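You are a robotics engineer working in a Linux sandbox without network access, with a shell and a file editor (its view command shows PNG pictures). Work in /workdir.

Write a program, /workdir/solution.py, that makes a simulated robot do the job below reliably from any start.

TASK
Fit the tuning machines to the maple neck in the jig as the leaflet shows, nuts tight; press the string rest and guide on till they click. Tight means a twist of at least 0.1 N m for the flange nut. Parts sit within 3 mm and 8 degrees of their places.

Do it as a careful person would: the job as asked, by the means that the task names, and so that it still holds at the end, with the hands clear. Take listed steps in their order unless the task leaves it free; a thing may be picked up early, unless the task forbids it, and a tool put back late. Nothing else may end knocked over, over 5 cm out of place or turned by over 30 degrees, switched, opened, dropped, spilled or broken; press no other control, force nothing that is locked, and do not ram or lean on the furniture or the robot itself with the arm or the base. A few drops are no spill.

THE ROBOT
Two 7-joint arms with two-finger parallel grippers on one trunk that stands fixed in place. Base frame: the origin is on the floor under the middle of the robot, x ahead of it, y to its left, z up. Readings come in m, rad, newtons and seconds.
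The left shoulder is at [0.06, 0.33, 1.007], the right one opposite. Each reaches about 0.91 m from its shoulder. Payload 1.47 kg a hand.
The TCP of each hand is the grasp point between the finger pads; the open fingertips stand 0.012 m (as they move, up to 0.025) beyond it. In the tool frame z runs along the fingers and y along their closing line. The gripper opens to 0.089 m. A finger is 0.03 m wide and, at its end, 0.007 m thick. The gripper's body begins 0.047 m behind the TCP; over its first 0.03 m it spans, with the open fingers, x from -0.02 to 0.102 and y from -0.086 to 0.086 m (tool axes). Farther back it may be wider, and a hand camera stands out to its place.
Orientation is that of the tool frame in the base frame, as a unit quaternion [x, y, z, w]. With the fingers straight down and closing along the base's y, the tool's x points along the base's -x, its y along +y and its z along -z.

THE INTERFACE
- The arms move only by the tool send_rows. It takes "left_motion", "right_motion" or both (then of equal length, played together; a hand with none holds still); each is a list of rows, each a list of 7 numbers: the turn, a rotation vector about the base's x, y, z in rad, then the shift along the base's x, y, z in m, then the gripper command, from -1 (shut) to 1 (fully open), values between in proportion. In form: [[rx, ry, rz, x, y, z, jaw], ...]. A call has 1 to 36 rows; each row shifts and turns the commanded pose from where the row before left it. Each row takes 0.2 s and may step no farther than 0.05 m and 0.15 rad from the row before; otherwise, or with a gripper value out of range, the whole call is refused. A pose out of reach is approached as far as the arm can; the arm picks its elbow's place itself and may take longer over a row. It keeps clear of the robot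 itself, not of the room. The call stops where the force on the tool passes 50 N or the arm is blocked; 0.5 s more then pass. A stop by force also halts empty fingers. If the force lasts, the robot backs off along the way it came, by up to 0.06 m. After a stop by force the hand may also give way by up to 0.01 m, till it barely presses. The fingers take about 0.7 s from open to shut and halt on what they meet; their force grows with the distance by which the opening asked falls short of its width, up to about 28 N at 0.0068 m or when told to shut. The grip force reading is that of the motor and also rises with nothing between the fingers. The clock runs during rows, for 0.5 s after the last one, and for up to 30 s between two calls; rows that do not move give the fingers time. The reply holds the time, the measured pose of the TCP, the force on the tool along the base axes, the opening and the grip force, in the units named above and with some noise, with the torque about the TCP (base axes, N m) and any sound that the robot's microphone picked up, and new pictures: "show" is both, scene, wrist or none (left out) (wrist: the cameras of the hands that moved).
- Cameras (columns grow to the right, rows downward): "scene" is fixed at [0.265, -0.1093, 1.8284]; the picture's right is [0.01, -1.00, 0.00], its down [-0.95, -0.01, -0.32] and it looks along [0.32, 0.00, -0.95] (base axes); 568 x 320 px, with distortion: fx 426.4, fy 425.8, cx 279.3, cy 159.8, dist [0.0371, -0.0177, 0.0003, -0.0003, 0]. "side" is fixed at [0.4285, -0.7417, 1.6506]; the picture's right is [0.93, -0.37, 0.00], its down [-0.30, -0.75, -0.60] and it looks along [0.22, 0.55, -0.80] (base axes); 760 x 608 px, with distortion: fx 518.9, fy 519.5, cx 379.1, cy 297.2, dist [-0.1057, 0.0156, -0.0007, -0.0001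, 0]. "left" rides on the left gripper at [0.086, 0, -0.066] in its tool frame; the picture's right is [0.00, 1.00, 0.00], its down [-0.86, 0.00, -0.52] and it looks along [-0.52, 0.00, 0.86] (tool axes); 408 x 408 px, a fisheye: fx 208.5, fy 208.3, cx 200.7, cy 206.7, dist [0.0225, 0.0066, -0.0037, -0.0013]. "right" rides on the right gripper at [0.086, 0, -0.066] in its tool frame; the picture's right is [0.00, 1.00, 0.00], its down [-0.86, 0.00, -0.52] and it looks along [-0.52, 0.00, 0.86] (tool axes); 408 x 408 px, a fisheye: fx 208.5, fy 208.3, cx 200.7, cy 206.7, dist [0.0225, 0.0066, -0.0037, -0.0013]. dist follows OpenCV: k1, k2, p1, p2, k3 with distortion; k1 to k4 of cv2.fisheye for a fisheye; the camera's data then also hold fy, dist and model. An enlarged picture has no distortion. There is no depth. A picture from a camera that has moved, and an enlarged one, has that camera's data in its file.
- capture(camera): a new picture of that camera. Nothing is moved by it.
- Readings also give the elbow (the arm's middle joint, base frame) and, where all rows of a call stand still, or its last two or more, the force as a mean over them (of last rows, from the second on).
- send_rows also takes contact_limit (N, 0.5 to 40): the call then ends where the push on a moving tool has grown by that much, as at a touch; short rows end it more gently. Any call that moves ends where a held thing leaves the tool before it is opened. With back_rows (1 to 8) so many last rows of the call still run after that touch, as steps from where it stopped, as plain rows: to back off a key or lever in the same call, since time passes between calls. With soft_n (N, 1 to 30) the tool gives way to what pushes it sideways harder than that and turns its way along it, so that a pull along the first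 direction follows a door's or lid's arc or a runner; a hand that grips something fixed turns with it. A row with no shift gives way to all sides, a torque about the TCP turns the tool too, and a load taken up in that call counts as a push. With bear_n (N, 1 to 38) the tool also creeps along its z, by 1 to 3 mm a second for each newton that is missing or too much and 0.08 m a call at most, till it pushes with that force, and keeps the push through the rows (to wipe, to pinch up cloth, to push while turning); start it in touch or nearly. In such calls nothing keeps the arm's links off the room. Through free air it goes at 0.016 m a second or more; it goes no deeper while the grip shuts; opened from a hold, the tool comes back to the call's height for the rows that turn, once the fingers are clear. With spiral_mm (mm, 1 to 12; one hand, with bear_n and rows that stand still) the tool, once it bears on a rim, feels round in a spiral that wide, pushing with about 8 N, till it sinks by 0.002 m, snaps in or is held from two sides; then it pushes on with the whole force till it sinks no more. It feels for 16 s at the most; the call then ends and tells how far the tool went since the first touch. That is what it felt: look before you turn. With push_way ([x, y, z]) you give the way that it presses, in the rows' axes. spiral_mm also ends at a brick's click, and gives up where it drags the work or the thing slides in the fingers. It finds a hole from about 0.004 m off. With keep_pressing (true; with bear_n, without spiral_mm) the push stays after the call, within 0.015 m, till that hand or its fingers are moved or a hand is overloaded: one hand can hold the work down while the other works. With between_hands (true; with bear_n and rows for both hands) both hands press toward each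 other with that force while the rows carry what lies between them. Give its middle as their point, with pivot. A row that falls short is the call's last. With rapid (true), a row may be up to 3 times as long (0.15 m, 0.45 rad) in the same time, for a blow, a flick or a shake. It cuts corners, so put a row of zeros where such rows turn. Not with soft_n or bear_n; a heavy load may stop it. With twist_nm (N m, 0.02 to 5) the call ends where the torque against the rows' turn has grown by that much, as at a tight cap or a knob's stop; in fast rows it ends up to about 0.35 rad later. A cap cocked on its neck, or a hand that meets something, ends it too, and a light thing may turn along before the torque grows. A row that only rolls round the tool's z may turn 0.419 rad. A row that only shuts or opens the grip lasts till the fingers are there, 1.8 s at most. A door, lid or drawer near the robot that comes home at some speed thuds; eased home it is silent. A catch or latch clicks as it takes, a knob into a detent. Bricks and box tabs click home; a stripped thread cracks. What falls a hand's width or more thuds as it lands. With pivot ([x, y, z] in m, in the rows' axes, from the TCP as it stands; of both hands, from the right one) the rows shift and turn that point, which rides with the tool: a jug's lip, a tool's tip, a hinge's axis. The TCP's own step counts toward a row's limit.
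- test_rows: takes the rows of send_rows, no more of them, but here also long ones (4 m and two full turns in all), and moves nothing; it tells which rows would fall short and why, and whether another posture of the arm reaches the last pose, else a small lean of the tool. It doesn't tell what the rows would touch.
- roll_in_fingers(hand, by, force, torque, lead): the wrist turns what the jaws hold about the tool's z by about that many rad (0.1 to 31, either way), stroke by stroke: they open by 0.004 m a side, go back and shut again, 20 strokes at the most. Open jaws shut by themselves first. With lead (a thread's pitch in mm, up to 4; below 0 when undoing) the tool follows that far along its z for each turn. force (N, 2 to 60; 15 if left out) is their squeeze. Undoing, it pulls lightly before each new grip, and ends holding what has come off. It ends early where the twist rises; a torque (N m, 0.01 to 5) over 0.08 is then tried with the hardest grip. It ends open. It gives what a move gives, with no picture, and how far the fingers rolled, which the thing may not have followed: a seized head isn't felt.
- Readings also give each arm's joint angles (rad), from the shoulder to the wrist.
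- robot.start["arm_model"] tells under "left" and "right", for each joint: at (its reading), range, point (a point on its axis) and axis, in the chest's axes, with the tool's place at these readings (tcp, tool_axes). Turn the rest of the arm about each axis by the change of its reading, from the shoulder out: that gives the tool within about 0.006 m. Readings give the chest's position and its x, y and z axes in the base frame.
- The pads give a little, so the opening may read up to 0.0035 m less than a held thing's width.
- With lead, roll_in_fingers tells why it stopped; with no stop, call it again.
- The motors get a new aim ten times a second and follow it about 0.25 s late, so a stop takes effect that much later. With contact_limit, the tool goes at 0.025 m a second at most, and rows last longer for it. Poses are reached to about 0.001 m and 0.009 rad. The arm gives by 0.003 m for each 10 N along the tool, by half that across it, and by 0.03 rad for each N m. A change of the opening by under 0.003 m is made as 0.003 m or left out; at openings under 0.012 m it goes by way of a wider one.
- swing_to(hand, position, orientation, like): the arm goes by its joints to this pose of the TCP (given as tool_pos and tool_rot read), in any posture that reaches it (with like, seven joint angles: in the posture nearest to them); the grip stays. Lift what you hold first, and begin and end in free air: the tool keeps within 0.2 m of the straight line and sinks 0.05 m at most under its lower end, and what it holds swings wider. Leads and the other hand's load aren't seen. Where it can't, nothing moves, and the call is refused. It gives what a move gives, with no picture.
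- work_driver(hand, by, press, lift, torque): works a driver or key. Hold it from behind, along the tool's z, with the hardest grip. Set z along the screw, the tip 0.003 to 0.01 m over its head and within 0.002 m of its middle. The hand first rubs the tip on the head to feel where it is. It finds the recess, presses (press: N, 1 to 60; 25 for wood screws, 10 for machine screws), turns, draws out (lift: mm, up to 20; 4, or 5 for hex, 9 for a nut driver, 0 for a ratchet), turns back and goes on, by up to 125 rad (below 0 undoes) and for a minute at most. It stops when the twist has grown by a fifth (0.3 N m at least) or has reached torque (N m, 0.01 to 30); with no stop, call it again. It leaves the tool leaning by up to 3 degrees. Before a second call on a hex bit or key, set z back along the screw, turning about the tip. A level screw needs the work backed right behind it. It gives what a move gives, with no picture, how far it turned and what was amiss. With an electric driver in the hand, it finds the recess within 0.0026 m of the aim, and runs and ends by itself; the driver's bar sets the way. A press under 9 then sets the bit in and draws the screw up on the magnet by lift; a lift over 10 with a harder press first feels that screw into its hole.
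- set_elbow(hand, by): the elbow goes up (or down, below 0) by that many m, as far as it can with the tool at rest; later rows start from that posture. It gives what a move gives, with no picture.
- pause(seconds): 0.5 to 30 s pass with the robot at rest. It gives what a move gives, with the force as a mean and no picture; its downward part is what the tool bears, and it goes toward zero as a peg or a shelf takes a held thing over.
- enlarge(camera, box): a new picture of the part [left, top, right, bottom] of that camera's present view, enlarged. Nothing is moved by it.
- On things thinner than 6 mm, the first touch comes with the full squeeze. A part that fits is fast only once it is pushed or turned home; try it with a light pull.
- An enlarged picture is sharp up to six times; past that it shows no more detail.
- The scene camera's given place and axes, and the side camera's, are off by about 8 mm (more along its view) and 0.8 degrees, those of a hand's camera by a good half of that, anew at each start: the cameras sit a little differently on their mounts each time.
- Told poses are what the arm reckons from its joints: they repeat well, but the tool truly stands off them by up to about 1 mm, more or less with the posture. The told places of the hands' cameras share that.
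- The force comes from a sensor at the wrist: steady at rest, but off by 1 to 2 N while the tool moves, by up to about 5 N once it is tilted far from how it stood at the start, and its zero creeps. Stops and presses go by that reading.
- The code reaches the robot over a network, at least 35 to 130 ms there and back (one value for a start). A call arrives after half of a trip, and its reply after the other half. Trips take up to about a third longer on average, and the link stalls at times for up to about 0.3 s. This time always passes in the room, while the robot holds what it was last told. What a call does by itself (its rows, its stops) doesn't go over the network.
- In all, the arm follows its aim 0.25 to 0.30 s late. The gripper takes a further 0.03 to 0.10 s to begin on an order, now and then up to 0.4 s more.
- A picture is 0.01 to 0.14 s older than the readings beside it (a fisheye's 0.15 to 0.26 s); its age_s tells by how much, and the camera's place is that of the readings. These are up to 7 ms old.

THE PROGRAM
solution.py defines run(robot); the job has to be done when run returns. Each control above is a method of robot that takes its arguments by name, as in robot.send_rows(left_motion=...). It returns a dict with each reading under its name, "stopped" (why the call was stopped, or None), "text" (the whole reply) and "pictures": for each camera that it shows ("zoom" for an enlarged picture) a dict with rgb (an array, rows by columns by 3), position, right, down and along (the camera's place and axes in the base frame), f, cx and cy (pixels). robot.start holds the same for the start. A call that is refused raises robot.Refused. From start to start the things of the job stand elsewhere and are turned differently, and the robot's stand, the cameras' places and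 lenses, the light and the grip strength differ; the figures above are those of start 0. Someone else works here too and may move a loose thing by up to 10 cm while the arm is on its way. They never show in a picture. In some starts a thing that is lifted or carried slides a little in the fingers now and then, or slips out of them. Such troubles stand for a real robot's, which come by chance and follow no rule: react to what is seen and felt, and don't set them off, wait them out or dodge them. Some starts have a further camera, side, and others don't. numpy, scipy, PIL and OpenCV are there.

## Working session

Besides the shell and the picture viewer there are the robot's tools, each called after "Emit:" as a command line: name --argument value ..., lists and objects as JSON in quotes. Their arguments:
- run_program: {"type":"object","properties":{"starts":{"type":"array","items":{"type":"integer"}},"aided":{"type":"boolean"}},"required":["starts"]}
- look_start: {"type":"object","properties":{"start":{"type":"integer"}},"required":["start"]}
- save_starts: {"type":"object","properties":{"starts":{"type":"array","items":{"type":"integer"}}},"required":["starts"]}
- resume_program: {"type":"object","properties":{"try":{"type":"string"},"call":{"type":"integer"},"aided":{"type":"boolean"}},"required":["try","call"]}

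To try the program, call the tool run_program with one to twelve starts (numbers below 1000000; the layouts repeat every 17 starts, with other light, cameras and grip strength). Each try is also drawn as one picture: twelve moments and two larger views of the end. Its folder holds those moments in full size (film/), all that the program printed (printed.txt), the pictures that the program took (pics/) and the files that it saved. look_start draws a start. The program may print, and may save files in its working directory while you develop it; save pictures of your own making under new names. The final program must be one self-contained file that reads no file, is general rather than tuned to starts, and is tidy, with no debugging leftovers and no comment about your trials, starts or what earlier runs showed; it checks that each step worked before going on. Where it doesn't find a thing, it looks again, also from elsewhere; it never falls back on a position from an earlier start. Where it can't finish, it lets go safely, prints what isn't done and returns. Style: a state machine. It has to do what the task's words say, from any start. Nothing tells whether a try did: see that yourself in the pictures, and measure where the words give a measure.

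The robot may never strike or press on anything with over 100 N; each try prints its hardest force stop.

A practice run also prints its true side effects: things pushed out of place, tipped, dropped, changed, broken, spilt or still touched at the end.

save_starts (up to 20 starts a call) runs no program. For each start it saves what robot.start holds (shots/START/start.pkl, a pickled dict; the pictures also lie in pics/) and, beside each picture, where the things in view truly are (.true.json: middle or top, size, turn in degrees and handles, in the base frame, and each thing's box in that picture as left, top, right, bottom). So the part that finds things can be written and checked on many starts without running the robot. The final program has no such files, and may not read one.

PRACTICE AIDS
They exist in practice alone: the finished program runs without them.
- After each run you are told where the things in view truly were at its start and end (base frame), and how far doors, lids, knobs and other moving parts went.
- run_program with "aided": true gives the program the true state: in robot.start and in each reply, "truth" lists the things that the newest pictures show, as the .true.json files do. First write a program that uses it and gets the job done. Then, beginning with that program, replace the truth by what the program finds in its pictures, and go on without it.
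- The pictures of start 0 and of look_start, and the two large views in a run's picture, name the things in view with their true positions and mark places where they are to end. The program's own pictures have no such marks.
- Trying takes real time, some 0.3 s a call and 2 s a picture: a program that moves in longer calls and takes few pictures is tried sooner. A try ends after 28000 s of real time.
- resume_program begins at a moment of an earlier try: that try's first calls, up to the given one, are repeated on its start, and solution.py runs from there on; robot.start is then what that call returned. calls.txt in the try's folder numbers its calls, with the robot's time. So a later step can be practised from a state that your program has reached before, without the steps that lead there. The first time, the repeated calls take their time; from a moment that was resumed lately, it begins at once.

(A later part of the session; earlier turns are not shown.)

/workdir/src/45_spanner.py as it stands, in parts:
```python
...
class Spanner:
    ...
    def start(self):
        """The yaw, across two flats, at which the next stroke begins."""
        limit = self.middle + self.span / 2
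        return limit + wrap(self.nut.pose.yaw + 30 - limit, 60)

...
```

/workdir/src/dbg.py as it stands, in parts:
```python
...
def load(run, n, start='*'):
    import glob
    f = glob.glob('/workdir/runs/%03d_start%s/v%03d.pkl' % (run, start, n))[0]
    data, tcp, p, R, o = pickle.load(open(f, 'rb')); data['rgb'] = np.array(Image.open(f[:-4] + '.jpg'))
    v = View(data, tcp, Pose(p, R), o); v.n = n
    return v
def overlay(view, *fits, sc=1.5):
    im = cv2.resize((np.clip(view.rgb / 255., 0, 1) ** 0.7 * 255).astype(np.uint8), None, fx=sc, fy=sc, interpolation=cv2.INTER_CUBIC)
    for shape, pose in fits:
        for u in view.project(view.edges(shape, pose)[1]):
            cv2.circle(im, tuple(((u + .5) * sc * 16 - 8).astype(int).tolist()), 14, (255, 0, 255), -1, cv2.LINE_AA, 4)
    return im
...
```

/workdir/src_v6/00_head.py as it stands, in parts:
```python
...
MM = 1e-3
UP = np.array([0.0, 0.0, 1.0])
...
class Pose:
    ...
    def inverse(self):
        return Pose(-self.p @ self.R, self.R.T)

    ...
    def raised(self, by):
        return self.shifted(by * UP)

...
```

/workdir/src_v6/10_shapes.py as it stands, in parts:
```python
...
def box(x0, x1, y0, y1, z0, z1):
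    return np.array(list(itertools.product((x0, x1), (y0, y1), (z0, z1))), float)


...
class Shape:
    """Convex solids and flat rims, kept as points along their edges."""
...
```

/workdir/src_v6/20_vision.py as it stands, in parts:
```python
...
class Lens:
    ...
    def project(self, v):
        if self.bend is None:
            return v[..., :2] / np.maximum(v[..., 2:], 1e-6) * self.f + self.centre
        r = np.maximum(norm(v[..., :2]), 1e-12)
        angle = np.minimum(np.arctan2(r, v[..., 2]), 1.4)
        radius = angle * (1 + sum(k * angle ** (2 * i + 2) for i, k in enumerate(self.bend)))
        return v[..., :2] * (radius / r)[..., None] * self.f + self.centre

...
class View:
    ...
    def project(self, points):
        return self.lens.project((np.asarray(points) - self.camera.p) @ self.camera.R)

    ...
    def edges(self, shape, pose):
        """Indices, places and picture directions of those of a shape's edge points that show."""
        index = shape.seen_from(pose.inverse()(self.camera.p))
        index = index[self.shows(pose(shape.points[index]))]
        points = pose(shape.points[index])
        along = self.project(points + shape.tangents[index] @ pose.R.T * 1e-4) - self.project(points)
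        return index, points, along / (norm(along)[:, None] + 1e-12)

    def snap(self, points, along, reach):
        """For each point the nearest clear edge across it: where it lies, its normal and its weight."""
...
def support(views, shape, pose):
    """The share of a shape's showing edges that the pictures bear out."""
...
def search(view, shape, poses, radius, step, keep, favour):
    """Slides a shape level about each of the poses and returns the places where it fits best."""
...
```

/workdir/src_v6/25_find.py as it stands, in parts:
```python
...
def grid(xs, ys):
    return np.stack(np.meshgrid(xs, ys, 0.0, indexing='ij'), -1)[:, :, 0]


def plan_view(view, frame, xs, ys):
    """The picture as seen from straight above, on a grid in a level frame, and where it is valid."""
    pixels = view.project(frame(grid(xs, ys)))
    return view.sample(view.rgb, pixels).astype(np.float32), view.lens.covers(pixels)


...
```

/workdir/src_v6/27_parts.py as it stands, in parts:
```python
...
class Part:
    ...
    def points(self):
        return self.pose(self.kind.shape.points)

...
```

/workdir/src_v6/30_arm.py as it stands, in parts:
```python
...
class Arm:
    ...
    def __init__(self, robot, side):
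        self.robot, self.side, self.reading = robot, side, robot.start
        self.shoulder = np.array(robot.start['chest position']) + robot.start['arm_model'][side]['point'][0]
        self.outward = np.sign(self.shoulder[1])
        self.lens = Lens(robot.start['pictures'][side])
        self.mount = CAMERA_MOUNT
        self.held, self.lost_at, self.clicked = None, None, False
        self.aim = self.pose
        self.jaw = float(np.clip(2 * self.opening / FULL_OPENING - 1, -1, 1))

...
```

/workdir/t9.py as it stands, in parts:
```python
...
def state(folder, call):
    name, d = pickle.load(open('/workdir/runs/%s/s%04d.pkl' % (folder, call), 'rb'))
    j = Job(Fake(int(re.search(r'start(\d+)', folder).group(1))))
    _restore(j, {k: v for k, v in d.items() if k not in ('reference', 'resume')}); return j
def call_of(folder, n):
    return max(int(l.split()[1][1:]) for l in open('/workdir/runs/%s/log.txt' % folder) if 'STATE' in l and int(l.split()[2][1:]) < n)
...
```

View /tmp/m.png

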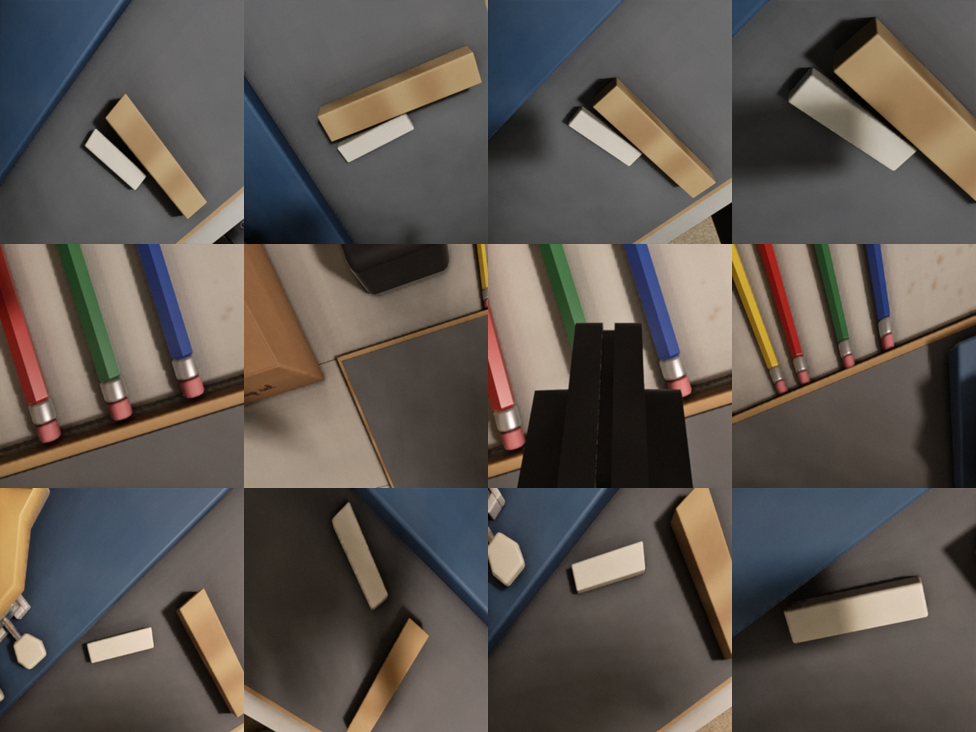

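```bash
cd /workdir; cat src/20_vision.py src/25_find.py | sed -n 60,270p; cat t9.py lib.py; sed -n 1,104p src/dbg.py | grep -n -A12 "def show\|def log"
```

```text
    def behind(self, *things):
        """The same view, minding that these placed shapes hide what lies behind them."""
        view = copy.copy(self)
        view.screens = self.screens + [hull_planes(pose(solid)) for shape, pose in things for solid in shape.solids]
        return view

    def uncovered(self, things):
        """A mask of the pixels that lie clear of these placed shapes."""
        mask = np.ones(self.tones.shape[:2], np.float32)
        for shape, pose in things:
            for solid in shape.solids:
                cover(mask, self.project(pose(solid)), 9)
        return mask

    def without(self, things):
        """The same view with these placed shapes painted out."""
        view, kept = copy.copy(self), self.uncovered(things)
        around = cv2.GaussianBlur(self.tones * kept[..., None], (0, 0), 12)
        around /= cv2.GaussianBlur(kept, (0, 0), 12)[..., None] + 1e-6
        share = cv2.GaussianBlur(kept, (0, 0), 2)[..., None]
        view.tones = share * self.tones + (1 - share) * around
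        return view

    def linear(self):
        """The same view with tones in proportion to the light, in which blur does not narrow a dark hole."""
        view, light = copy.copy(self), (self.rgb.astype(np.float32) / 255 + 0.01) ** 2.2
        view.tones = 0.3 * cv2.GaussianBlur(light, (0, 0), 0.9) / cv2.GaussianBlur(light, (0, 0), 12)
        return view

    def shows(self, points):
        """Which points lie in the picture and are not behind the hand or another screen."""
        shown = self.lens.covers(self.project(points))
        for planes in self.screens:
            shown &= ~blocked(planes, points, self.camera.p - points, 0.0)
        return shown

    def sample(self, image, pixels):
        pixels = pixels.astype(np.float32)
        return cv2.remap(image, pixels[..., 0], pixels[..., 1], cv2.INTER_LINEAR, borderMode=cv2.BORDER_REPLICATE)

    def edges(self, shape, pose):
        """Indices, places and picture directions of those of a shape's edge points that show."""
        index = shape.seen_from(pose.inverse()(self.camera.p))
        index = index[self.shows(pose(shape.points[index]))]
        points = pose(shape.points[index])
        along = self.project(points + shape.tangents[index] @ pose.R.T * 1e-4) - self.project(points)
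        return index, points, along / (norm(along)[:, None] + 1e-12)

    def snap(self, points, along, reach):
        """For each point the nearest clear edge across it: where it lies, its normal and its weight."""
        pixels, across = self.project(points), along[:, ::-1] * [-1, 1]
        steps = np.arange(-reach - 1, reach + 1.01, 0.5)
        line = pixels[:, None] + across[:, None] * steps[:, None]
        tones = np.mean([self.sample(self.tones, line + k * along[:, None]) for k in (-2, 0, 2)], 0)
        slope = norm(tones[:, 2:] - tones[:, :-2])
        before, middle, after, steps = slope[:, :-2], slope[:, 1:-1], slope[:, 2:], steps[2:-2]
        merit = ((middle >= before) & (middle >= after)) * np.minimum(middle, 0.06) * np.exp(-(steps / reach) ** 2)
        pick = np.arange(len(points)), merit.argmax(1)
        curve = np.minimum(before[pick] - 2 * middle[pick] + after[pick], -1e-9)
        offset = steps[pick[1]] + np.clip(0.25 * (before[pick] - after[pick]) / curve, -0.5, 0.5)
        weight = np.minimum(middle[pick] / 0.04, 1.0) ** 2 * (merit[pick] > 0)
        return pixels + across * offset[:, None], across, weight


def finger_reach(opening):
    """How far the fingertips stand beyond the TCP at that opening."""
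    return np.interp(opening / MM, (0, 8, 14, 30, 42, 55, 70, 89), (24.4, 25.0, 25.2, 25.0, 23.8, 21.9, 18.9, 12.1)) * MM


@functools.lru_cache
def hand_solids(opening):
    """The fingers, their links and the gripper's body, a little oversize, in the tool's frame."""
    half, tip = opening / MM / 2, finger_reach(opening) / MM
    finger = [box(-15.5, 15.5, half - 0.3, half + 7.5, tip - 45, tip + 0.3),
              np.r_[box(-11, 11, half, half + 14, tip - 14, tip - 13), box(-11, 11, half, half + 17, tip - 45, tip - 44)],
              np.r_[box(-21, 21, half, half + 21, tip - 34, tip - 33), box(-21, 21, 5, half + 50, -50, -49)]]
    return [c * [1, side, 1] * MM for c in finger for side in (-1, 1)] + [box(-40, 35, -50, 50, -100, -45) * MM]


@functools.lru_cache
def whole_hand(opening):
    """The hand with its camera and the wrist."""
    camera, wrist = box(30, 106, -20, 20, -100, -47), box(-48, 48, -48, 48, -290, -100)
    return Shape([corners / MM for corners in hand_solids(opening)] + [camera, wrist], step=7.0)


def refine(views, shape, pose, freedom, reaches=(6, 4, 3, 2)):
    """Moves a shape within its freedom till its edges lie on the pictures' edges."""
    for reach in reaches:
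        matches = []
        for view in views:
            index, points, along = view.edges(shape, pose)
            if len(index):
                matches.append((view, shape.points[index], *view.snap(points, along, reach)))
        if not matches:
            break
        strength = np.concatenate([match[4] for match in matches])

        def misses(trial):
            return np.concatenate([((view.project(trial(points)) - found) * across).sum(1)
                                   for view, points, found, across, _ in matches])

        for _ in range(4):
            miss = misses(pose)
            slopes = np.array([misses(pose.twisted(1e-5 * way)) - miss for way in freedom.T]).T / 1e-5
            weighted = slopes.T * strength / (1 + (miss / (0.3 * reach)) ** 2)
            damping = np.diag(1e6 * norm(freedom[:3].T) ** 2 + 100.0)
            pose = pose.twisted(-freedom @ np.linalg.solve(weighted @ slopes + damping, weighted @ miss))
    return pose


def support(views, shape, pose):
    """The share of a shape's showing edges that the pictures bear out."""
    votes = []
    for view in views:
        index, points, along = view.edges(shape, pose)
        if len(index):
            found, _, weight = view.snap(points, along, 4)
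            slack = max(0.8, 0.2 * MM * view.scale(pose.p))
            votes.append(np.sqrt(weight) * np.exp(-0.5 * (norm(found - view.project(points)) / slack) ** 2))
    return float(np.concatenate(votes).mean()) if votes else 0.0


def edge_field(tones, blur):
    """At each pixel the cosine and sine of twice the edge's normal, weighted by how clear the edge is."""
    tones = cv2.GaussianBlur(tones, (0, 0), blur)
    gx, gy = cv2.Sobel(tones, cv2.CV_32F, 1, 0) / 8, cv2.Sobel(tones, cv2.CV_32F, 0, 1) / 8
    xx, xy, yy = (gx * gx).sum(2), (gx * gy).sum(2), (gy * gy).sum(2)
    return np.dstack([xx - yy, 2 * xy]) / (xx + yy + 0.006 ** 2)[..., None]


def search(view, shape, poses, radius, step, keep, favour):
    """Slides a shape level about each of the poses and returns the places where it fits best."""
    field = edge_field(view.tones, max(0.5, 0.5 * step * view.scale(poses[0].p)))
    line = np.arange(-radius, radius + step / 2, step)
    shifts = np.array([[x, y, 0.0] for x in line for y in line if np.hypot(x, y) <= radius + step / 2])
    found = []
    for pose in poses:
        index, points, along = view.edges(shape, pose)
        if len(index) < 20:
            continue
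        few = slice(None, None, len(index) // 100 + 1)
        points, (tx, ty) = points[few], along[few].T
        seen = view.sample(field, view.project(shifts[:, None] + points))
        merit = (seen[..., 0] * (ty * ty - tx * tx) - seen[..., 1] * 2 * tx * ty).mean(1) * favour(pose, shifts)
        found.append((merit.max(), pose.shifted(shifts[merit.argmax()])))
    return [pose for _, pose in sorted(found, key=lambda entry: -entry[0])[:keep]]


def locate(view, shape, poses, radius, freedom, step=0.7 * MM, keep=3, favour=lambda pose, shifts: 1.0):
    """The best fit of a shape near the poses, with its support; favour weighs a pose, so shifted, by other signs."""
    starts = search(view, shape, poses, radius, step, keep, favour) + poses[:1]
    fits = [refine([view], shape, pose, freedom) for pose in starts]
    return max(((pose, support([view], shape, pose) * favour(pose, vec())) for pose in fits), key=lambda fit: fit[1])


# ---------------------------------------------------------------- finding things

def grid(xs, ys):
    return np.stack(np.meshgrid(xs, ys, 0.0, indexing='ij'), -1)[:, :, 0]


def plan_view(view, frame, xs, ys):
    """The picture as seen from straight above, on a grid in a level frame, and where it is valid."""
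    pixels = view.project(frame(grid(xs, ys)))
    return view.sample(view.rgb, pixels).astype(np.float32), view.lens.covers(pixels)


def find_headstock(view, heights):
    """The place where six dark spots on maple best match the holes, and how well they do."""
    step = 1.5 * MM
    xs, ys = np.arange(0.2, 0.9, step), np.arange(-0.35, 0.45, step)
    best = 0.0, None
    for z in heights:
        rgb, valid = plan_view(view, Pose(z * UP), xs, ys)
        around = cv2.morphologyEx(cv2.GaussianBlur(rgb, (0, 0), 1.0), cv2.MORPH_CLOSE, np.ones((11, 11)))
        maple = valid & (around[..., 0] > 1.3 * around[..., 2]) & (around[..., 0] > 40)
        spots = maple * (1 - cv2.GaussianBlur(rgb[..., 0], (0, 0), 1.5) / (around[..., 0] + 1))
        for yaw in range(-45, 46, 3):
            shifts = np.round(POSTS @ turn('z', yaw).T * MM / step).astype(int)[:, :2]
            match = np.min([np.roll(spots, -shift, (0, 1)) for shift in shifts], 0)
            i, j = np.unravel_index(match.argmax(), match.shape)
            if match[i, j] > best[0]:
                best = match[i, j], upright([xs[i], ys[j], z], yaw)
    return best


def fit_holes(view, guess, radius):
    """The headstock's pose in one picture, and its support."""
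    trials = [guess.raised(z * MM) @ upright(vec(), yaw) for z in (-12, -6, 0, 6, 12) for yaw in (-3, 0, 3)]
    return locate(view.linear(), HOLES, trials, radius, FREE)


def fit_mount(sightings, mount, neck):
    """The camera's true place on its hand, and the neck's pose, from sightings of the holes."""
    def misses(x):
        holes = neck.twisted(LEVEL @ x[6:])(POSTS * MM)
        return np.concatenate([(view.lens.project((view.tool @ mount.twisted(x[:6])).inverse()(holes))
                                - view.project(seen(POSTS * MM))).ravel() / view.scale(seen.p) / (0.2 * MM)
                               for view, seen in sightings] + [x[:3] / vec(6, 6, 1), x[3:6] / 0.01])

    fit = least_squares(misses, np.zeros(10), x_scale=1e-3, loss='soft_l1')
    return mount.twisted(fit.x[:6]), neck.twisted(LEVEL @ fit.x[6:]), np.sqrt(np.mean(fit.fun ** 2)) * 0.2 * MM


from lib import *
from lib import _restore
import pickle,re
class Fake:
    Refused = KeyError
    def __init__(s, n): s.start = pickle.load(open('/workdir/shots/%d/start.pkl' % (n % 17), 'rb'))
def state(folder, call):
    name, d = pickle.load(open('/workdir/runs/%s/s%04d.pkl' % (folder, call), 'rb'))
    j = Job(Fake(int(re.search(r'start(\d+)', folder).group(1))))
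    _restore(j, {k: v for k, v in d.items() if k not in ('reference', 'resume')}); return j
def call_of(folder, n):
    return max(int(l.split()[1][1:]) for l in open('/workdir/runs/%s/log.txt' % folder) if 'STATE' in l and int(l.split()[2][1:]) < n)
def calls(folder, name):
    return [int(l.split()[1][1:]) for l in open('/workdir/runs/%s/log.txt' % folder) if 'STATE ' + name in l]
import glob
OFFLINE=True
exec(''.join(open(f).read() for f in sorted(glob.glob('/workdir/src/[0-8]*.py'))+['/workdir/src/dbg.py']))
27:def show(view, *fits):
28-    Image.fromarray(overlay(view, *fits)).save('o%03d.jpg' % view.n, quality=90)
29-def rep(a, t=''):
30-    r = a.reading
31-    extra = [l for l in r['text'].split('\n') if not l.startswith(('left', 'right', 'chest', 'clock'))]
32-    print(t, 't%.0f' % r['clock'], a.pose.__repr__().split(' tilt')[0], 'F', a.read('force').tolist(), 'T', a.read('wrist_torque').tolist(), 'w %.1f' % (a.opening * 1e3), a.read('gripper_force'), '|'.join(extra)[:TEXT], flush=True)
33-TEXT = 60
34-def resumed(robot):
35-    if 'left' not in robot.start['pictures'] or 'right' not in robot.start['pictures']:
36-        robot.start['pictures'] = {k: robot.capture(camera=k)['pictures'][k] for k in ('left', 'right')}
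37-
38-_CLOCK = [0.0]
39-_CALLS = [0]
40:def log(*a):
41-    line = ' '.join(map(str, ['%4.0f c%d v%d' % (_CLOCK[0], _CALLS[0], _N[0]), *[('%.2f' % x if isinstance(x, (float, np.floating)) else x.round(1).tolist() if isinstance(x, np.ndarray) else x) for x in a]]))
42-    if globals().get('OFFLINE'): print(line); return
43-    open('log.txt', 'a').write(line + '\n')
44-    if a[0] == 'ELBOW' and not _STATE.get('elbow'): _STATE['elbow'] = 1; print(line[:90], flush=True)
45-class _Robot:
46-    def __init__(s, r): s._r = r; s.start = r.start; s.Refused = r.Refused
47-    def __getattr__(s, name):
48-        def call(**k):
49-            r = getattr(s._r, name)(**k); _CALLS[0] += 1; _CLOCK[0] = r.get('clock', _CLOCK[0])
50-            if r.get('left_elbow', [0, 0])[1] > 0.43 and _CALLS[0] > 8: log('ELBOW', r['left_elbow'])
51-            if 'left_elbow' in r: _STATE['el'] = max(_STATE.get('el', 0), r['left_elbow'][1]); _STATE['er'] = max(_STATE.get('er', 0), -r['right_elbow'][1])
52-            if r.get('heard'): log('heard', r['heard'])
--
89:def log(*a):
90-    if a[0] == 'STATE' and _STATE.get('job'): pickle.dump((a[1], _dump(_STATE['job'])), open('s%04d.pkl' % _CALLS[0], 'wb'))
91-    if a[0] == 'STATE': a = (*a, '| elbows before', _STATE.pop('el', 0.0), _STATE.pop('er', 0.0))
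92-    _log(*a)
93-RESUME = None
94-def run(robot):
95-    robot = _Robot(robot)
96-    if RESUME:
97-        import base64
98-        resumed(robot)
99-    job = _STATE['job'] = Job(robot)
100-    if RESUME:
101-        name, d, views = pickle.loads(base64.b64decode(RESUME[1])); _restore(job, d, views); _CALLS[0] += RESUME[0]
```

```bash
cd /workdir; sed -n 1,26p src/dbg.py; sed -n 52,104p src/dbg.py; sed -n 1,59p src/20_vision.py; cat t23.py
```

```text
# ---- development aids (not part of the final program)
import pickle, time
from PIL import Image
np.set_printoptions(precision=4, suppress=True, linewidth=170)
Pose.__repr__ = lambda s: '<%s yaw %.1f tilt %.1f>' % ((s.p * 1e3).round(1).tolist(), wrap(s.yaw), s.tilt)
_N = [0]
_view_init = View.__init__
def _vi(s, data, tcp, mount, opening):
    _view_init(s, data, tcp, mount, opening)
    if not globals().get('OFFLINE'):
        _N[0] += 1; s.n = _N[0]
        pickle.dump(({k: v for k, v in data.items() if k != 'rgb'}, tcp, mount.p, mount.R, opening), open('v%03d.pkl' % s.n, 'wb'))
        Image.fromarray(data['rgb']).save('v%03d.jpg' % s.n, quality=97, subsampling=0)
View.__init__ = _vi
def load(run, n, start='*'):
    import glob
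    f = glob.glob('/workdir/runs/%03d_start%s/v%03d.pkl' % (run, start, n))[0]
    data, tcp, p, R, o = pickle.load(open(f, 'rb')); data['rgb'] = np.array(Image.open(f[:-4] + '.jpg'))
    v = View(data, tcp, Pose(p, R), o); v.n = n
    return v
def overlay(view, *fits, sc=1.5):
    im = cv2.resize((np.clip(view.rgb / 255., 0, 1) ** 0.7 * 255).astype(np.uint8), None, fx=sc, fy=sc, interpolation=cv2.INTER_CUBIC)
    for shape, pose in fits:
        for u in view.project(view.edges(shape, pose)[1]):
            cv2.circle(im, tuple(((u + .5) * sc * 16 - 8).astype(int).tolist()), 14, (255, 0, 255), -1, cv2.LINE_AA, 4)
    return im
            if r.get('heard'): log('heard', r['heard'])
            if r.get('stopped') and not any(x in k for x in ('contact_limit', 'twist_nm', 'spiral_mm')): log('stopped', r['stopped'])
            elif r.get('stopped') and ' 50' in r['stopped']: log('stopped', r['stopped'])
            if 'truth' in r and r.get('pictures'): open('truth.txt', 'a').write('%d %s\n' % (_CALLS[0], [(t['name'][:6], t['centre'], t['yaw'], t['tilt']) for t in r['truth'] if 'yaw' in t and 'centre' in t and 'tilt' in t]))
            return r
        return call
_STATE = {}
_job_init = Job.__init__
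_KINDS = [TUNERS, NUTS, RESTS, FLAT_RESTS, GUIDES, NECKS, CROSSWISE_RESTS]
def _dump(job):
    def conv(v):
        if isinstance(v, Pose): return ('P', v.p, v.R)
        if isinstance(v, Kind): return ('K', _KINDS.index(v))
        if isinstance(v, Part): return ("T", conv(v.kind), conv(v.pose), id(v), v.stray, v.merit)
        if isinstance(v, View): return ('W', v.n)
        if isinstance(v, (list, tuple)): return ('L', [conv(x) for x in v])
        if callable(v): return ('M', v.__name__)
        return ('V', v)
    return {**{k: conv(v) for k, v in vars(job).items() if not isinstance(v, Arm) and k != 'troubles'},
            **{(a.side, k): conv(getattr(a, k)) for a in (job.left, job.right) for k in ('mount', 'aim', 'jaw', 'held', 'lost_at')}}
def _restore(job, d, views={}):
    parts = {}
    def back(v):
        if v[0] == 'P': return Pose(v[1], v[2])
        if v[0] == 'K': return _KINDS[v[1]]
        if v[0] == 'T': return parts.setdefault(v[3], Part(back(v[1]), back(v[2]), v[5] if len(v) > 5 else 1.0, len(v) > 4 and v[4]))
        if v[0] == 'L': return [back(x) for x in v[1]]
        if v[0] == 'M': return getattr(job, v[1])
        if v[0] == 'W':
            import io
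            (data, tcp, p, R, o), jpg = pickle.loads(views[v[1]][0]), views[v[1]][1]
            data['rgb'] = np.array(Image.open(io.BytesIO(jpg)))
            return View(data, tcp, Pose(p, R), o)
        return v[1]
    for k, v in d.items():
        setattr(getattr(job, k[0]), k[1], back(v)) if isinstance(k, tuple) else setattr(job, k, back(v))
_log = log
def log(*a):
    if a[0] == 'STATE' and _STATE.get('job'): pickle.dump((a[1], _dump(_STATE['job'])), open('s%04d.pkl' % _CALLS[0], 'wb'))
    if a[0] == 'STATE': a = (*a, '| elbows before', _STATE.pop('el', 0.0), _STATE.pop('er', 0.0))
    _log(*a)
RESUME = None
def run(robot):
    robot = _Robot(robot)
    if RESUME:
        import base64
        resumed(robot)
    job = _STATE['job'] = Job(robot)
    if RESUME:
        name, d, views = pickle.loads(base64.b64decode(RESUME[1])); _restore(job, d, views); _CALLS[0] += RESUME[0]
        job.run(getattr(job, name))
    else:
        job.run(job.find_work)
# ---------------------------------------------------------------- pictures

CAMERA_MOUNT = Pose([0.0864, 0.0, -0.0666], turn('y', -31.245) @ turn('z', 90.0))
FREE = np.eye(6)
SLIDING = FREE[:, [0, 1]]
PLANAR = FREE[:, [0, 1, 5]]
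LEVEL = FREE[:, [0, 1, 2, 5]]


class Lens:
    """Maps between points in a camera's frame and pixels."""

    def __init__(self, data):
        self.f = np.array([data['f'], data.get('fy', data['f'])])
        self.centre = np.array([data['cx'], data['cy']])
        self.size = np.array(data['rgb'].shape[1::-1])
        self.bend = np.array(data['dist'], float) if data.get('model') == 'fisheye' else None

    def project(self, v):
        if self.bend is None:
            return v[..., :2] / np.maximum(v[..., 2:], 1e-6) * self.f + self.centre
        r = np.maximum(norm(v[..., :2]), 1e-12)
        angle = np.minimum(np.arctan2(r, v[..., 2]), 1.4)
        radius = angle * (1 + sum(k * angle ** (2 * i + 2) for i, k in enumerate(self.bend)))
        return v[..., :2] * (radius / r)[..., None] * self.f + self.centre

    def covers(self, pixels):
        return ((pixels > 3) & (pixels < self.size - 4)).all(-1)


def cover(mask, pixels, border):
    """Clears the convex patch that the pixels span in a mask, with a border round it."""
    outline = cv2.convexHull(np.round(pixels.clip(-9999, 9999)).astype(np.int32))
    cv2.fillConvexPoly(mask, outline, 0)
    cv2.polylines(mask, [outline], True, 0, border)


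class View:
    """A picture from a hand's camera, with the pose that the tool had."""

    def __init__(self, data, tcp, mount, opening):
        self.rgb, self.lens = data['rgb'], Lens(data)
        axes = Rotation.from_matrix(np.array([data['right'], data['down'], data['along']]).T).as_matrix()
        self.tool = Pose(tcp, axes @ CAMERA_MOUNT.R.T)
        self.camera = self.tool @ mount
        self.tones = cv2.GaussianBlur(np.sqrt(self.rgb.astype(np.float32) / 255 + 0.01), (0, 0), 0.9)
        self.screens = [hull_planes(self.tool(corners)) for corners in hand_solids(opening)]

    def project(self, points):
        return self.lens.project((np.asarray(points) - self.camera.p) @ self.camera.R)

    def cast(self, points, z):
        """Where the lines of sight through the points meet that height."""
        rays = points - self.camera.p
        return self.camera.p + rays * (z - self.camera.p[2]) / rays[..., 2:]

    def scale(self, point):
        """Pixels to the metre at that point."""
        return self.lens.f[0] / ((point - self.camera.p) @ self.camera.R[:, 2])
# regression of look-downs against the truth:  t23.py run part/of [starts]
from t9 import *
import lib,sys,ast,time,os
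lib.log=lambda *a:None
run=int(sys.argv[1]); part,of=map(int,sys.argv[2].split('/')); k=0; CNT={}
for f in sorted(glob.glob('runs/%03d_start*'%run)):
    folder=os.path.basename(f); st=int(folder.split('start')[1])
    if len(sys.argv)>3 and str(st) not in sys.argv[3:]: continue
    truth={int(l.split(' ',1)[0]):ast.literal_eval(l.split(' ',1)[1]) for l in open(f+'/truth.txt')}
    if not any(t[0]=='neck k' for r in truth.values() for t in r): continue
    L=open(f+'/log.txt').read().split('\n')
    for i,l in enumerate(L):
        m=re.search(r'c(\d+) v(\d+) spot (.*?) (\d) (\[.*?\]) (\[.*?\])',l)
        if not m: continue
        if os.environ.get('NEAR'):
            jb=[t for t in truth.get(int(m.group(1)),[]) if t[0][:3] in('fla','str','bon') and not 0.8085<t[1][2]<0.812]
            b0=next(t[1] for r in truth.values() for t in r if t[0]=='neck k'); sp=np.array(eval(m.group(5)))[:2]*MM+b0[:2]
            nr=[t for t in jb if norm(np.array(t[1][:2])-sp)<0.033]
            key=(st,tuple(nr[0][1])) if nr else (st,0); CNT[key]=CNT.get(key,0)+1
            if CNT[key]>2: continue
        if os.environ.get('KIND') and os.environ['KIND'] not in m.group(3): continue
        k+=1
        if k%of!=part: continue
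        c,n,name,cnt=int(m.group(1)),int(m.group(2)),m.group(3),int(m.group(4))
        old=next(x for x in L[i:] if 'look down' in x).split('<')[0].split()[-1]
        j=state(folder,call_of(folder,n)); kind={'tuner':TUNERS,'nut':NUTS,'string guide':GUIDES,'string rest':RESTS}[name]
        spot=j.board(np.array(eval(m.group(5)))*MM); mat=np.array(eval(m.group(6)))
        ground = Relief(j.board, [(NECK, j.neck), (PLATE, j.jig), (BOARD, j.board)]+[p.placed for p in j.fitted if kind.count==1]); spot=np.r_[spot[:2],ground.under(spot)]
        alike=[p.placed for p in j.fitted if p.kind.name==name]
        views=[load(run,x,st).without(alike).behind((NECK,j.neck.raised(-2*MM)),*alike) for x in range(n-cnt+1,n+1)]
        t=time.time(); s=identify(views,kind,spot,ground,mat)
        key={'tuner':'tun','nut':'fla','string guide':'str','string rest':'bon'}[name]
        T=[t_ for t_ in truth.get(c,[]) if t_[0][:3]==key]
        d=[(round(norm(np.array(t_[1])-s.middle)*1e3),t_[3],round(norm((np.array(t_[1])-spot)[:2])*1e3)) for t_ in T]
        near=min(d,default=(99,0,99)); ok=near[0]<6 and abs(near[1]-s.pose.tilt)<18
        print(st,n,name,'old',old,'new %.2f'%s.merit,'OK' if ok else 'xx','miss',near[0],'tilt',near[1],round(s.pose.tilt),'nearest to spot',min([x[2] for x in d],default=99),'%.0fs'%(time.time()-t),flush=True)
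```

```bash
cd /workdir; export OMP_NUM_THREADS=1 OPENBLAS_NUM_THREADS=1; cat > t33.py <<'E'
from t9 import *
import lib
lib.log=lambda *a:None
def fitbox(views,board,x):
    x=np.array(x,float)
    for reach in (14,10,6,4,3,2):
        sh=Shape([box(*x[:4],0,x[4])],step=2.0,outline=True); M=[]
        lo,hi=np.array([x[0],x[2],0])*MM,np.array([x[1],x[3],x[4]])*MM
        for v in views:
            i,p,a=v.edges(sh,board); M.append((v,(sh.points[i]-lo)/(hi-lo),*v.snap(p,a,reach)))
        def res(x):
            lo,hi=np.array([x[0],x[2],0])*MM,np.array([x[1],x[3],x[4]])*MM
            return np.concatenate([((v.project(board(lo+u*(hi-lo)))-f)*ac).sum(1)*np.sqrt(w) for v,u,f,ac,w in M])
        x=least_squares(res,x,loss='cauchy').x
    return x,support(views,sh,board),sh
ims=[]
for st,vs in ((180,range(166,169)),(170,range(226,229))):
    j=state('050_start%d'%st,call_of('050_start%d'%st,vs[0])); views=[load(50,n,st) for n in vs]
    best=max((fitbox(views,j.board,[-123,-33,y-7,y+7,h]) for y in(-34,-28,-22) for h in(10,14)),key=lambda r:r[1]); print(st,best[:2], j.board.inverse()@j.neck_home)
    ims+=[overlay(v,(best[2],j.board),sc=1) for v in views]
Image.fromarray(np.vstack([np.hstack(ims[:3]),np.hstack(ims[3:])])).save('/tmp/m.png')
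E
python3 t33.py; grep -n "plate end" runs/050_start180/log.txt | cut -c1-100; grep -n "STATE check_neck\|STATE take_nut" runs/050_start180/log.txt | head -3| cut -c1-100
```

```text
164: 601 c272 v82 plate end 0.90 <[0.3, 2.3, 0.0] yaw 0.0 tilt 0.0> 0.03
178: 669 c312 v90 STATE check_neck | elbows before 0.33 0.33
181: 710 c331 v93 STATE take_nut | elbows before 0.33 0.34
192: 745 c348 v98 STATE take_nut | elbows before 0.31 0.33bash: 12532 Killed                     python3 t33.py
```

View /tmp/m.png

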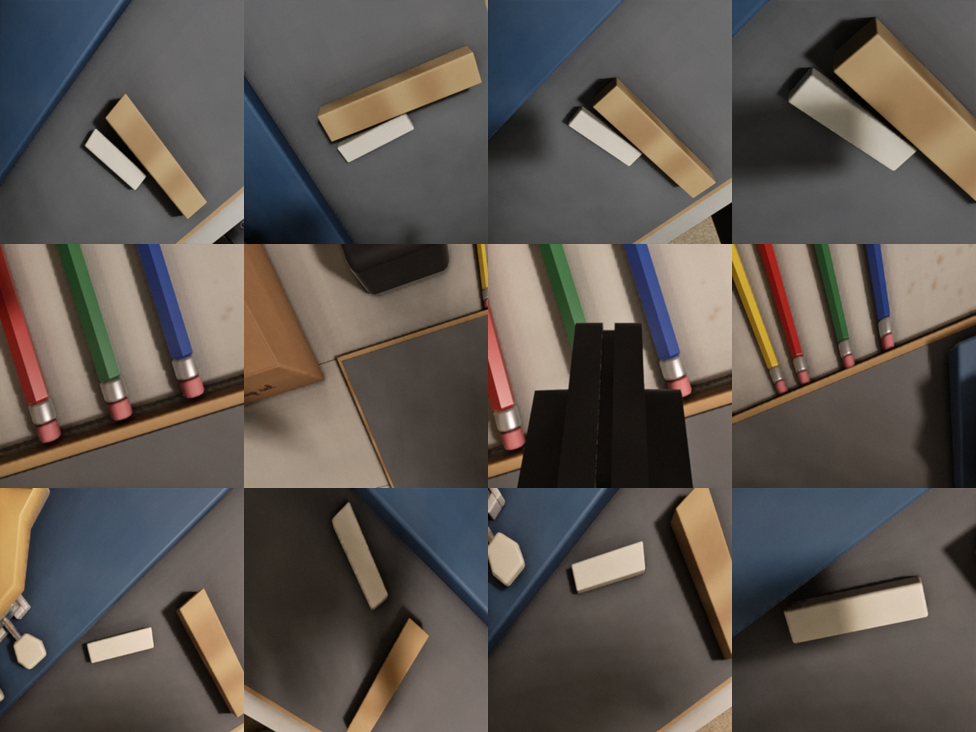

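```bash
cd /workdir; export OMP_NUM_THREADS=1 OPENBLAS_NUM_THREADS=1; sed -i "s/x=least_squares(res,x,loss='cauchy').x/x=least_squares(res,x,loss='cauchy',bounds=(x-3,x+3)).x; x[3]=max(x[3],x[2]+5); x[4]=max(x[4],4)/" t33.py; timeout 300 python3 t33.py
```

```text
180 (array([-122.7889,  -37.9883,  -38.0313,  -22.3181,   12.2116]), 0.7889574472369205) <[-78.4, 100.3, 26.0] yaw -0.0 tilt 0.0>
170 (array([-118.2273,  -33.1438,  -39.2756,  -23.0502,   10.9227]), 0.8022431519779761) <[-78.7, 98.0, 26.0] yaw -0.0 tilt 0.0>
```

View /tmp/m.png

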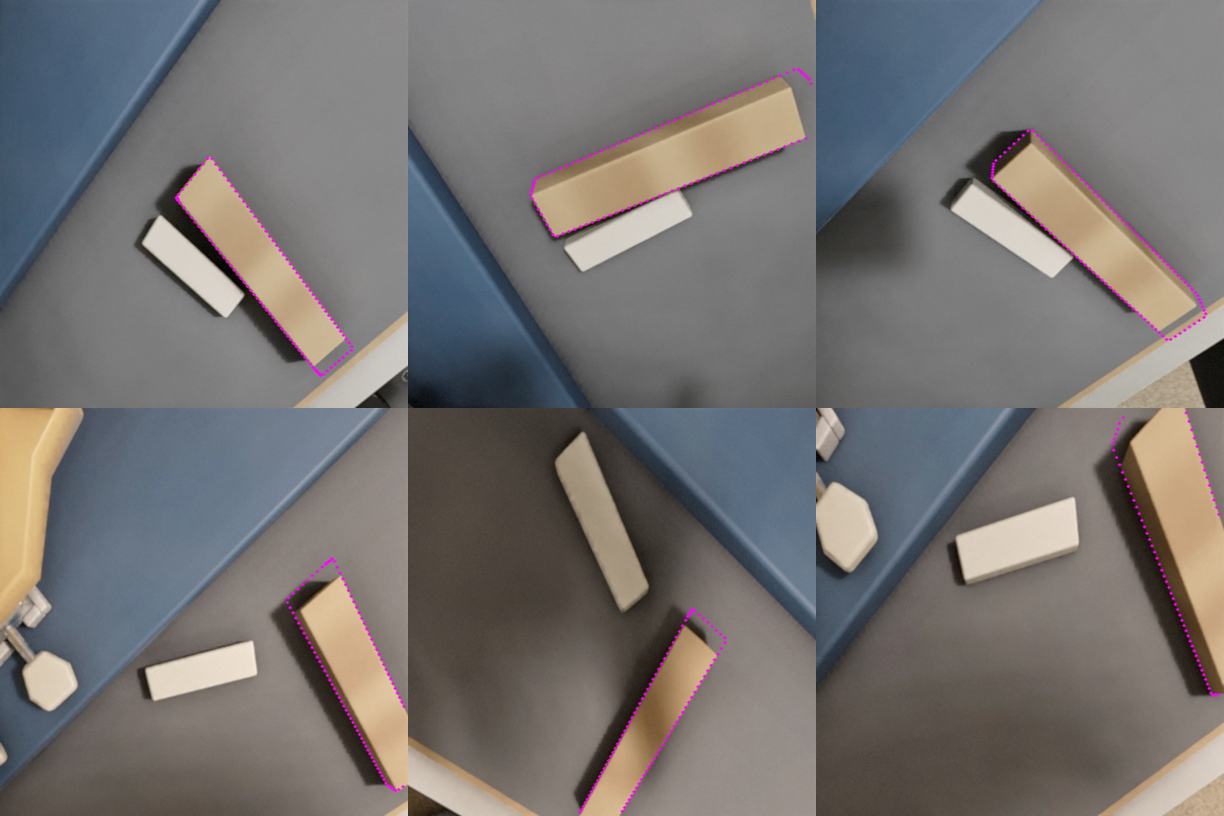

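```bash
cd /workdir; export OMP_NUM_THREADS=1 OPENBLAS_NUM_THREADS=1; cat > t34.py <<'E'
from t9 import *
import lib,os
lib.log=lambda *a:None
st=180; j=state('050_start180',call_of('050_start180',83))
# right camera at the start
for n in (2,):
    v=load(50,n,st)
d=pickle.load(open('shots/10/start.pkl','rb'))
ims=[]
for cam in 'scene','side':
    if cam not in d['pictures']: continue
    p=d['pictures'][cam]; R=np.array([p['right'],p['down'],p['along']]).T
    xs,ys=np.arange(-150,150)*MM,np.arange(-480,200)*MM
    P=j.board(grid(xs,ys)+0.012*UP); q=(P-p['position'])@R
    uv,_=cv2.projectPoints(q.reshape(-1,3),np.zeros(3),np.zeros(3),np.array([[p['f'],0,p['cx']],[0,p['fy'],p['cy']],[0,0,1]]),np.array(p['dist'],float))
    uv=uv.reshape(*P.shape[:2],2).astype(np.float32); ims.append(cv2.remap(p['rgb'],uv[...,0],uv[...,1],cv2.INTER_CUBIC))
v=load(50,82,st); rgb,val=plan_view(v,j.board.raised(0.012),xs,ys); ims.append((rgb*val[...,None]).astype(np.uint8))
im=np.vstack(ims); im=cv2.resize(im,None,fx=1.5,fy=1.5)
for y in range(-480,200,50):
    y=round(y/50)*50; cv2.line(im,(int((y+480)*1.5),0),(int((y+480)*1.5),12),(255,0,0)); cv2.putText(im,str(y),(int((y+480)*1.5),24),0,0.4,(255,0,0))
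Image.fromarray(im).save('/tmp/m.png')
E
timeout 300 python3 t34.py
```

```text
(no output)
```

View /tmp/m.png

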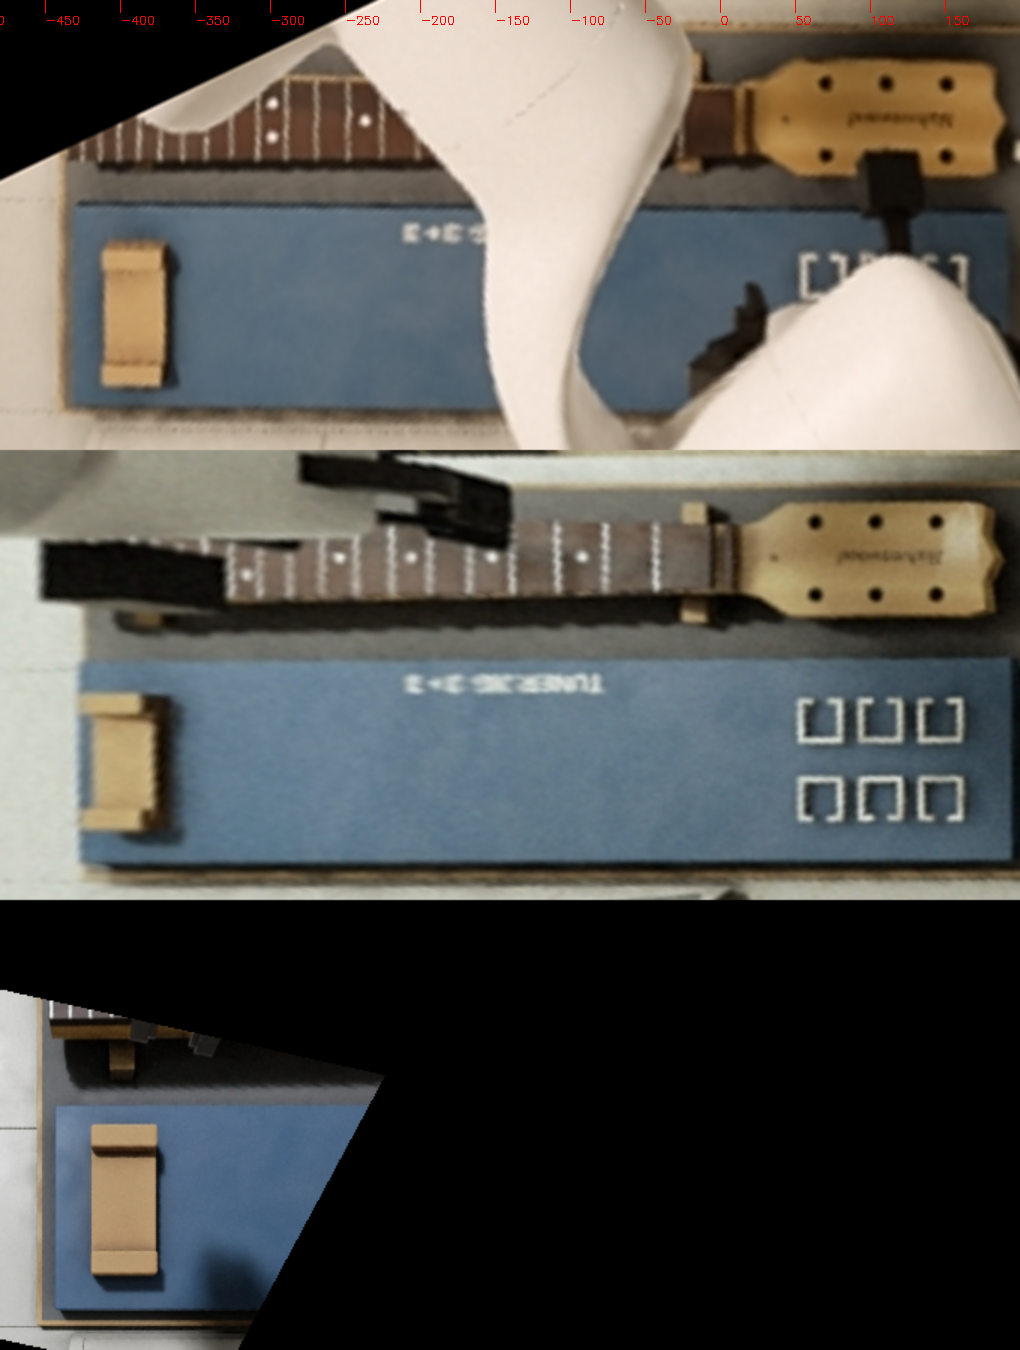

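```bash
cd /workdir; for r in 03 04 05; do grep -h "inspect string rest" runs/${r}*_start*/log.txt; done | python3 -c "
import sys,re
R=[]
for l in sys.stdin:
    m=re.search(r'rest (flat)? ([\d.]+) ([\d.]+) <\[(.*?)\]',l)
    if m:
        p=[float(x) for x in m.group(4).split(',')]
        if p[1]>190: R.append((float(m.group(2)),float(m.group(3)),m.group(1),p))
R.sort(key=lambda r:r[0])
print(len(R))
for r in R[:60]: print(r)
" | cut -c1-70 | paste - - ; grep -h "look down" runs/0[45]*_start*/log.txt | awk '{g=$NF; m=0; for(i=1;i<=NF;i++) if($i ~ /^<\[/){m=$(i-1);break}; if(m>=1 && g>5) print}' | cut -c1-110 | head -40
```

```text
128	(0.51, 0.5, 'flat', [-23.2, 308.5, 0.0])
(0.58, 0.43, 'flat', [-97.8, 281.1, 0.0])	(0.62, 0.23, 'flat', [-145.2, 296.5, -9.0])
(0.69, 0.91, 'flat', [14.9, 208.2, 0.0])	(0.77, 0.83, None, [-76.1, 228.1, 0.0])
(0.78, 0.95, 'flat', [21.9, 232.4, 0.0])	(0.8, 0.96, 'flat', [15.4, 216.1, 0.0])
(0.8, 0.92, 'flat', [22.2, 232.6, 0.0])	(0.81, 0.69, 'flat', [-131.7, 269.0, 0.0])
(0.81, 0.7, 'flat', [-131.8, 269.6, 0.0])	(0.82, 0.95, 'flat', [-99.3, 247.0, 0.0])
(0.83, 0.69, 'flat', [-43.3, 225.9, 0.0])	(0.83, 0.9, 'flat', [-18.8, 247.8, 0.0])
(0.83, 0.94, 'flat', [113.9, 216.9, 0.0])	(0.84, 0.93, 'flat', [-60.6, 224.3, 0.0])
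(0.84, 0.92, None, [-75.2, 228.1, 0.0])	(0.85, 0.92, 'flat', [-39.8, 224.5, 0.0])
(0.85, 0.72, 'flat', [-51.1, 212.7, 0.0])	(0.86, 0.66, 'flat', [39.3, 245.1, 0.0])
(0.86, 0.66, 'flat', [-112.5, 215.3, 0.0])	(0.87, 0.67, 'flat', [-113.8, 234.2, 0.0])
(0.88, 0.81, 'flat', [-134.5, 312.0, 0.0])	(0.88, 0.69, 'flat', [-112.7, 215.4, 0.0])
(0.88, 0.7, 'flat', [-113.0, 235.5, 0.0])	(0.89, 0.69, 'flat', [-112.3, 236.3, 0.0])
(0.89, 0.97, 'flat', [-100.6, 224.3, 0.0])	(0.89, 0.77, None, [-76.0, 228.2, 0.0])
(0.89, 0.71, None, [127.6, 230.2, 0.0])	(0.9, 0.7, 'flat', [13.7, 231.1, 0.0])
(0.9, 0.96, 'flat', [-60.1, 225.2, 0.0])	(0.9, 0.93, 'flat', [-59.8, 224.6, 0.0])
(0.91, 0.09, None, [-48.2, 265.2, 0.0])	(0.91, 0.96, 'flat', [-59.9, 225.1, 0.0])
(0.91, 0.94, None, [-75.1, 228.2, 0.0])	(0.92, 0.96, 'flat', [-103.6, 219.9, 0.0])
(0.92, 0.86, 'flat', [13.8, 231.4, 0.0])	(0.92, 0.84, None, [-75.3, 227.9, 0.0])
(0.94, 0.91, None, [-73.7, 226.8, 0.0])	(1.0, 0.67, 'flat', [19.8, 245.2, 0.0])
(1.0, 0.94, 'flat', [-40.8, 224.7, 0.0])	(1.0, 0.61, 'flat', [39.3, 245.3, 0.0])
(1.0, 0.83, 'flat', [-20.0, 244.4, 0.0])	(1.0, 0.69, 'flat', [40.0, 244.9, 0.0])
(1.22, 0.33, None, [-151.7, 301.6, -9.0])	(1.23, 1.18, None, [157.2, 240.0, -9.0])
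(1.24, 0.66, 'flat', [156.8, 227.8, -9.0])	(1.24, 1.22, None, [156.3, 239.8, -9.0])
(1.24, 1.13, None, [163.2, 240.0, -9.0])	(1.25, 1.15, None, [166.2, 240.1, -9.0])
(1.25, 2.0, 'flat', [139.3, 227.4, -9.0])	(1.26, 1.19, None, [163.0, 240.1, -9.0])
(1.27, 1.58, None, [-39.6, 223.4, 0.0])	(1.28, 1.02, None, [164.5, 238.4, -9.0])
(1.31, 1.74, None, [-40.3, 223.7, 0.0])	(1.31, 1.97, 'flat', [140.2, 227.8, -9.0])
(1.43, 1.92, 'flat', [113.8, 217.8, 0.0])	(1.55, 1.31, None, [-40.2, 224.0, 0.0])
(1.57, 1.42, 'flat', [-112.2, 235.2, 0.0])	(1.57, 1.6, None, [-100.2, 224.6, 0.0])
(1.6, 1.27, None, [-39.8, 224.0, 0.0])	
1748 c933 v188 look down string guide 1.15 <[39.0, 17.5, 97.4] yaw 80.8 tilt 157.2> gap 33.88
1812 c974 v205 look down string guide 1.07 <[33.6, 16.9, 95.0] yaw -119.1 tilt 146.2> gap 31.34
 924 c434 v127 look down nut 1.56 <[-1.5, 98.3, 24.2] yaw -9.1 tilt 0.9> gap 9.08
1949 c985 v296 look down string rest 1.16 <[7.3, 61.7, 39.7] yaw 9.9 tilt 61.1> gap 5.80
 983 c480 v127 look down tuner 1.50 <[31.1, 140.5, 20.6] yaw 49.8 tilt 0.2> gap 5.74
 740 c354 v99 look down tuner 1.57 <[28.9, 138.5, 20.5] yaw 104.4 tilt 0.2> gap 5.62
2933 c1657 v188 look down string rest 1.92 <[149.1, 233.2, 20.1] yaw -0.3 tilt 11.7> gap 22.69
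2956 c1673 v193 look down string rest 1.87 <[148.3, 232.9, 17.9] yaw -0.7 tilt 15.8> gap 21.09
2995 c1695 v201 look down string rest 1.92 <[154.3, 239.8, 17.9] yaw 5.1 tilt 42.2> gap 12.59
3020 c1711 v206 look down string rest 1.90 <[149.1, 233.4, 17.8] yaw -0.6 tilt 15.3> gap 21.12
3052 c1728 v212 look down string rest 1.95 <[148.8, 232.8, 18.8] yaw -0.6 tilt 14.2> gap 22.02
3069 c1740 v218 look down string rest 1.93 <[148.2, 233.1, 19.7] yaw -0.4 tilt 16.3> gap 22.67
3155 c1788 v234 look down string rest 1.93 <[148.6, 232.9, 19.1] yaw -0.5 tilt 15.3> gap 22.45
3184 c1806 v240 look down string rest 1.94 <[149.1, 233.0, 20.4] yaw -0.2 tilt 12.9> gap 23.17
3223 c1827 v248 look down string rest 1.76 <[148.1, 265.8, 47.9] yaw 178.6 tilt 31.7> gap 45.55
3254 c1848 v255 look down string rest 1.88 <[150.9, 233.8, 11.0] yaw -0.5 tilt 18.5> gap 13.53
3279 c1864 v260 look down string rest 1.95 <[149.0, 232.9, 20.8] yaw -0.2 tilt 12.8> gap 23.48
3315 c1886 v268 look down string rest 1.81 <[149.0, 266.0, 47.6] yaw 178.4 tilt 30.1> gap 45.77
3344 c1904 v274 look down string rest 1.94 <[150.0, 232.7, 18.7] yaw -0.3 tilt 9.4> gap 20.92
3374 c1921 v280 look down string rest 1.93 <[149.0, 232.8, 17.9] yaw -0.5 tilt 13.5> gap 21.18
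3390 c1933 v286 look down string rest 1.93 <[149.0, 232.9, 20.4] yaw -0.2 tilt 14.1> gap 23.30
3426 c1955 v294 look down string rest 1.97 <[142.1, 266.7, 47.0] yaw -2.0 tilt 28.4> gap 45.75
3452 c1970 v299 look down string rest 1.92 <[149.9, 232.6, 18.7] yaw -0.3 tilt 10.6> gap 21.20
3486 c1991 v305 look down string rest 1.96 <[150.8, 232.6, 20.1] yaw -0.1 tilt 15.0> gap 23.58
 193 c96 v35 look down tuner 1.53 <[74.9, 88.9, 20.2] yaw -79.4 tilt 0.3> gap 5.36
```

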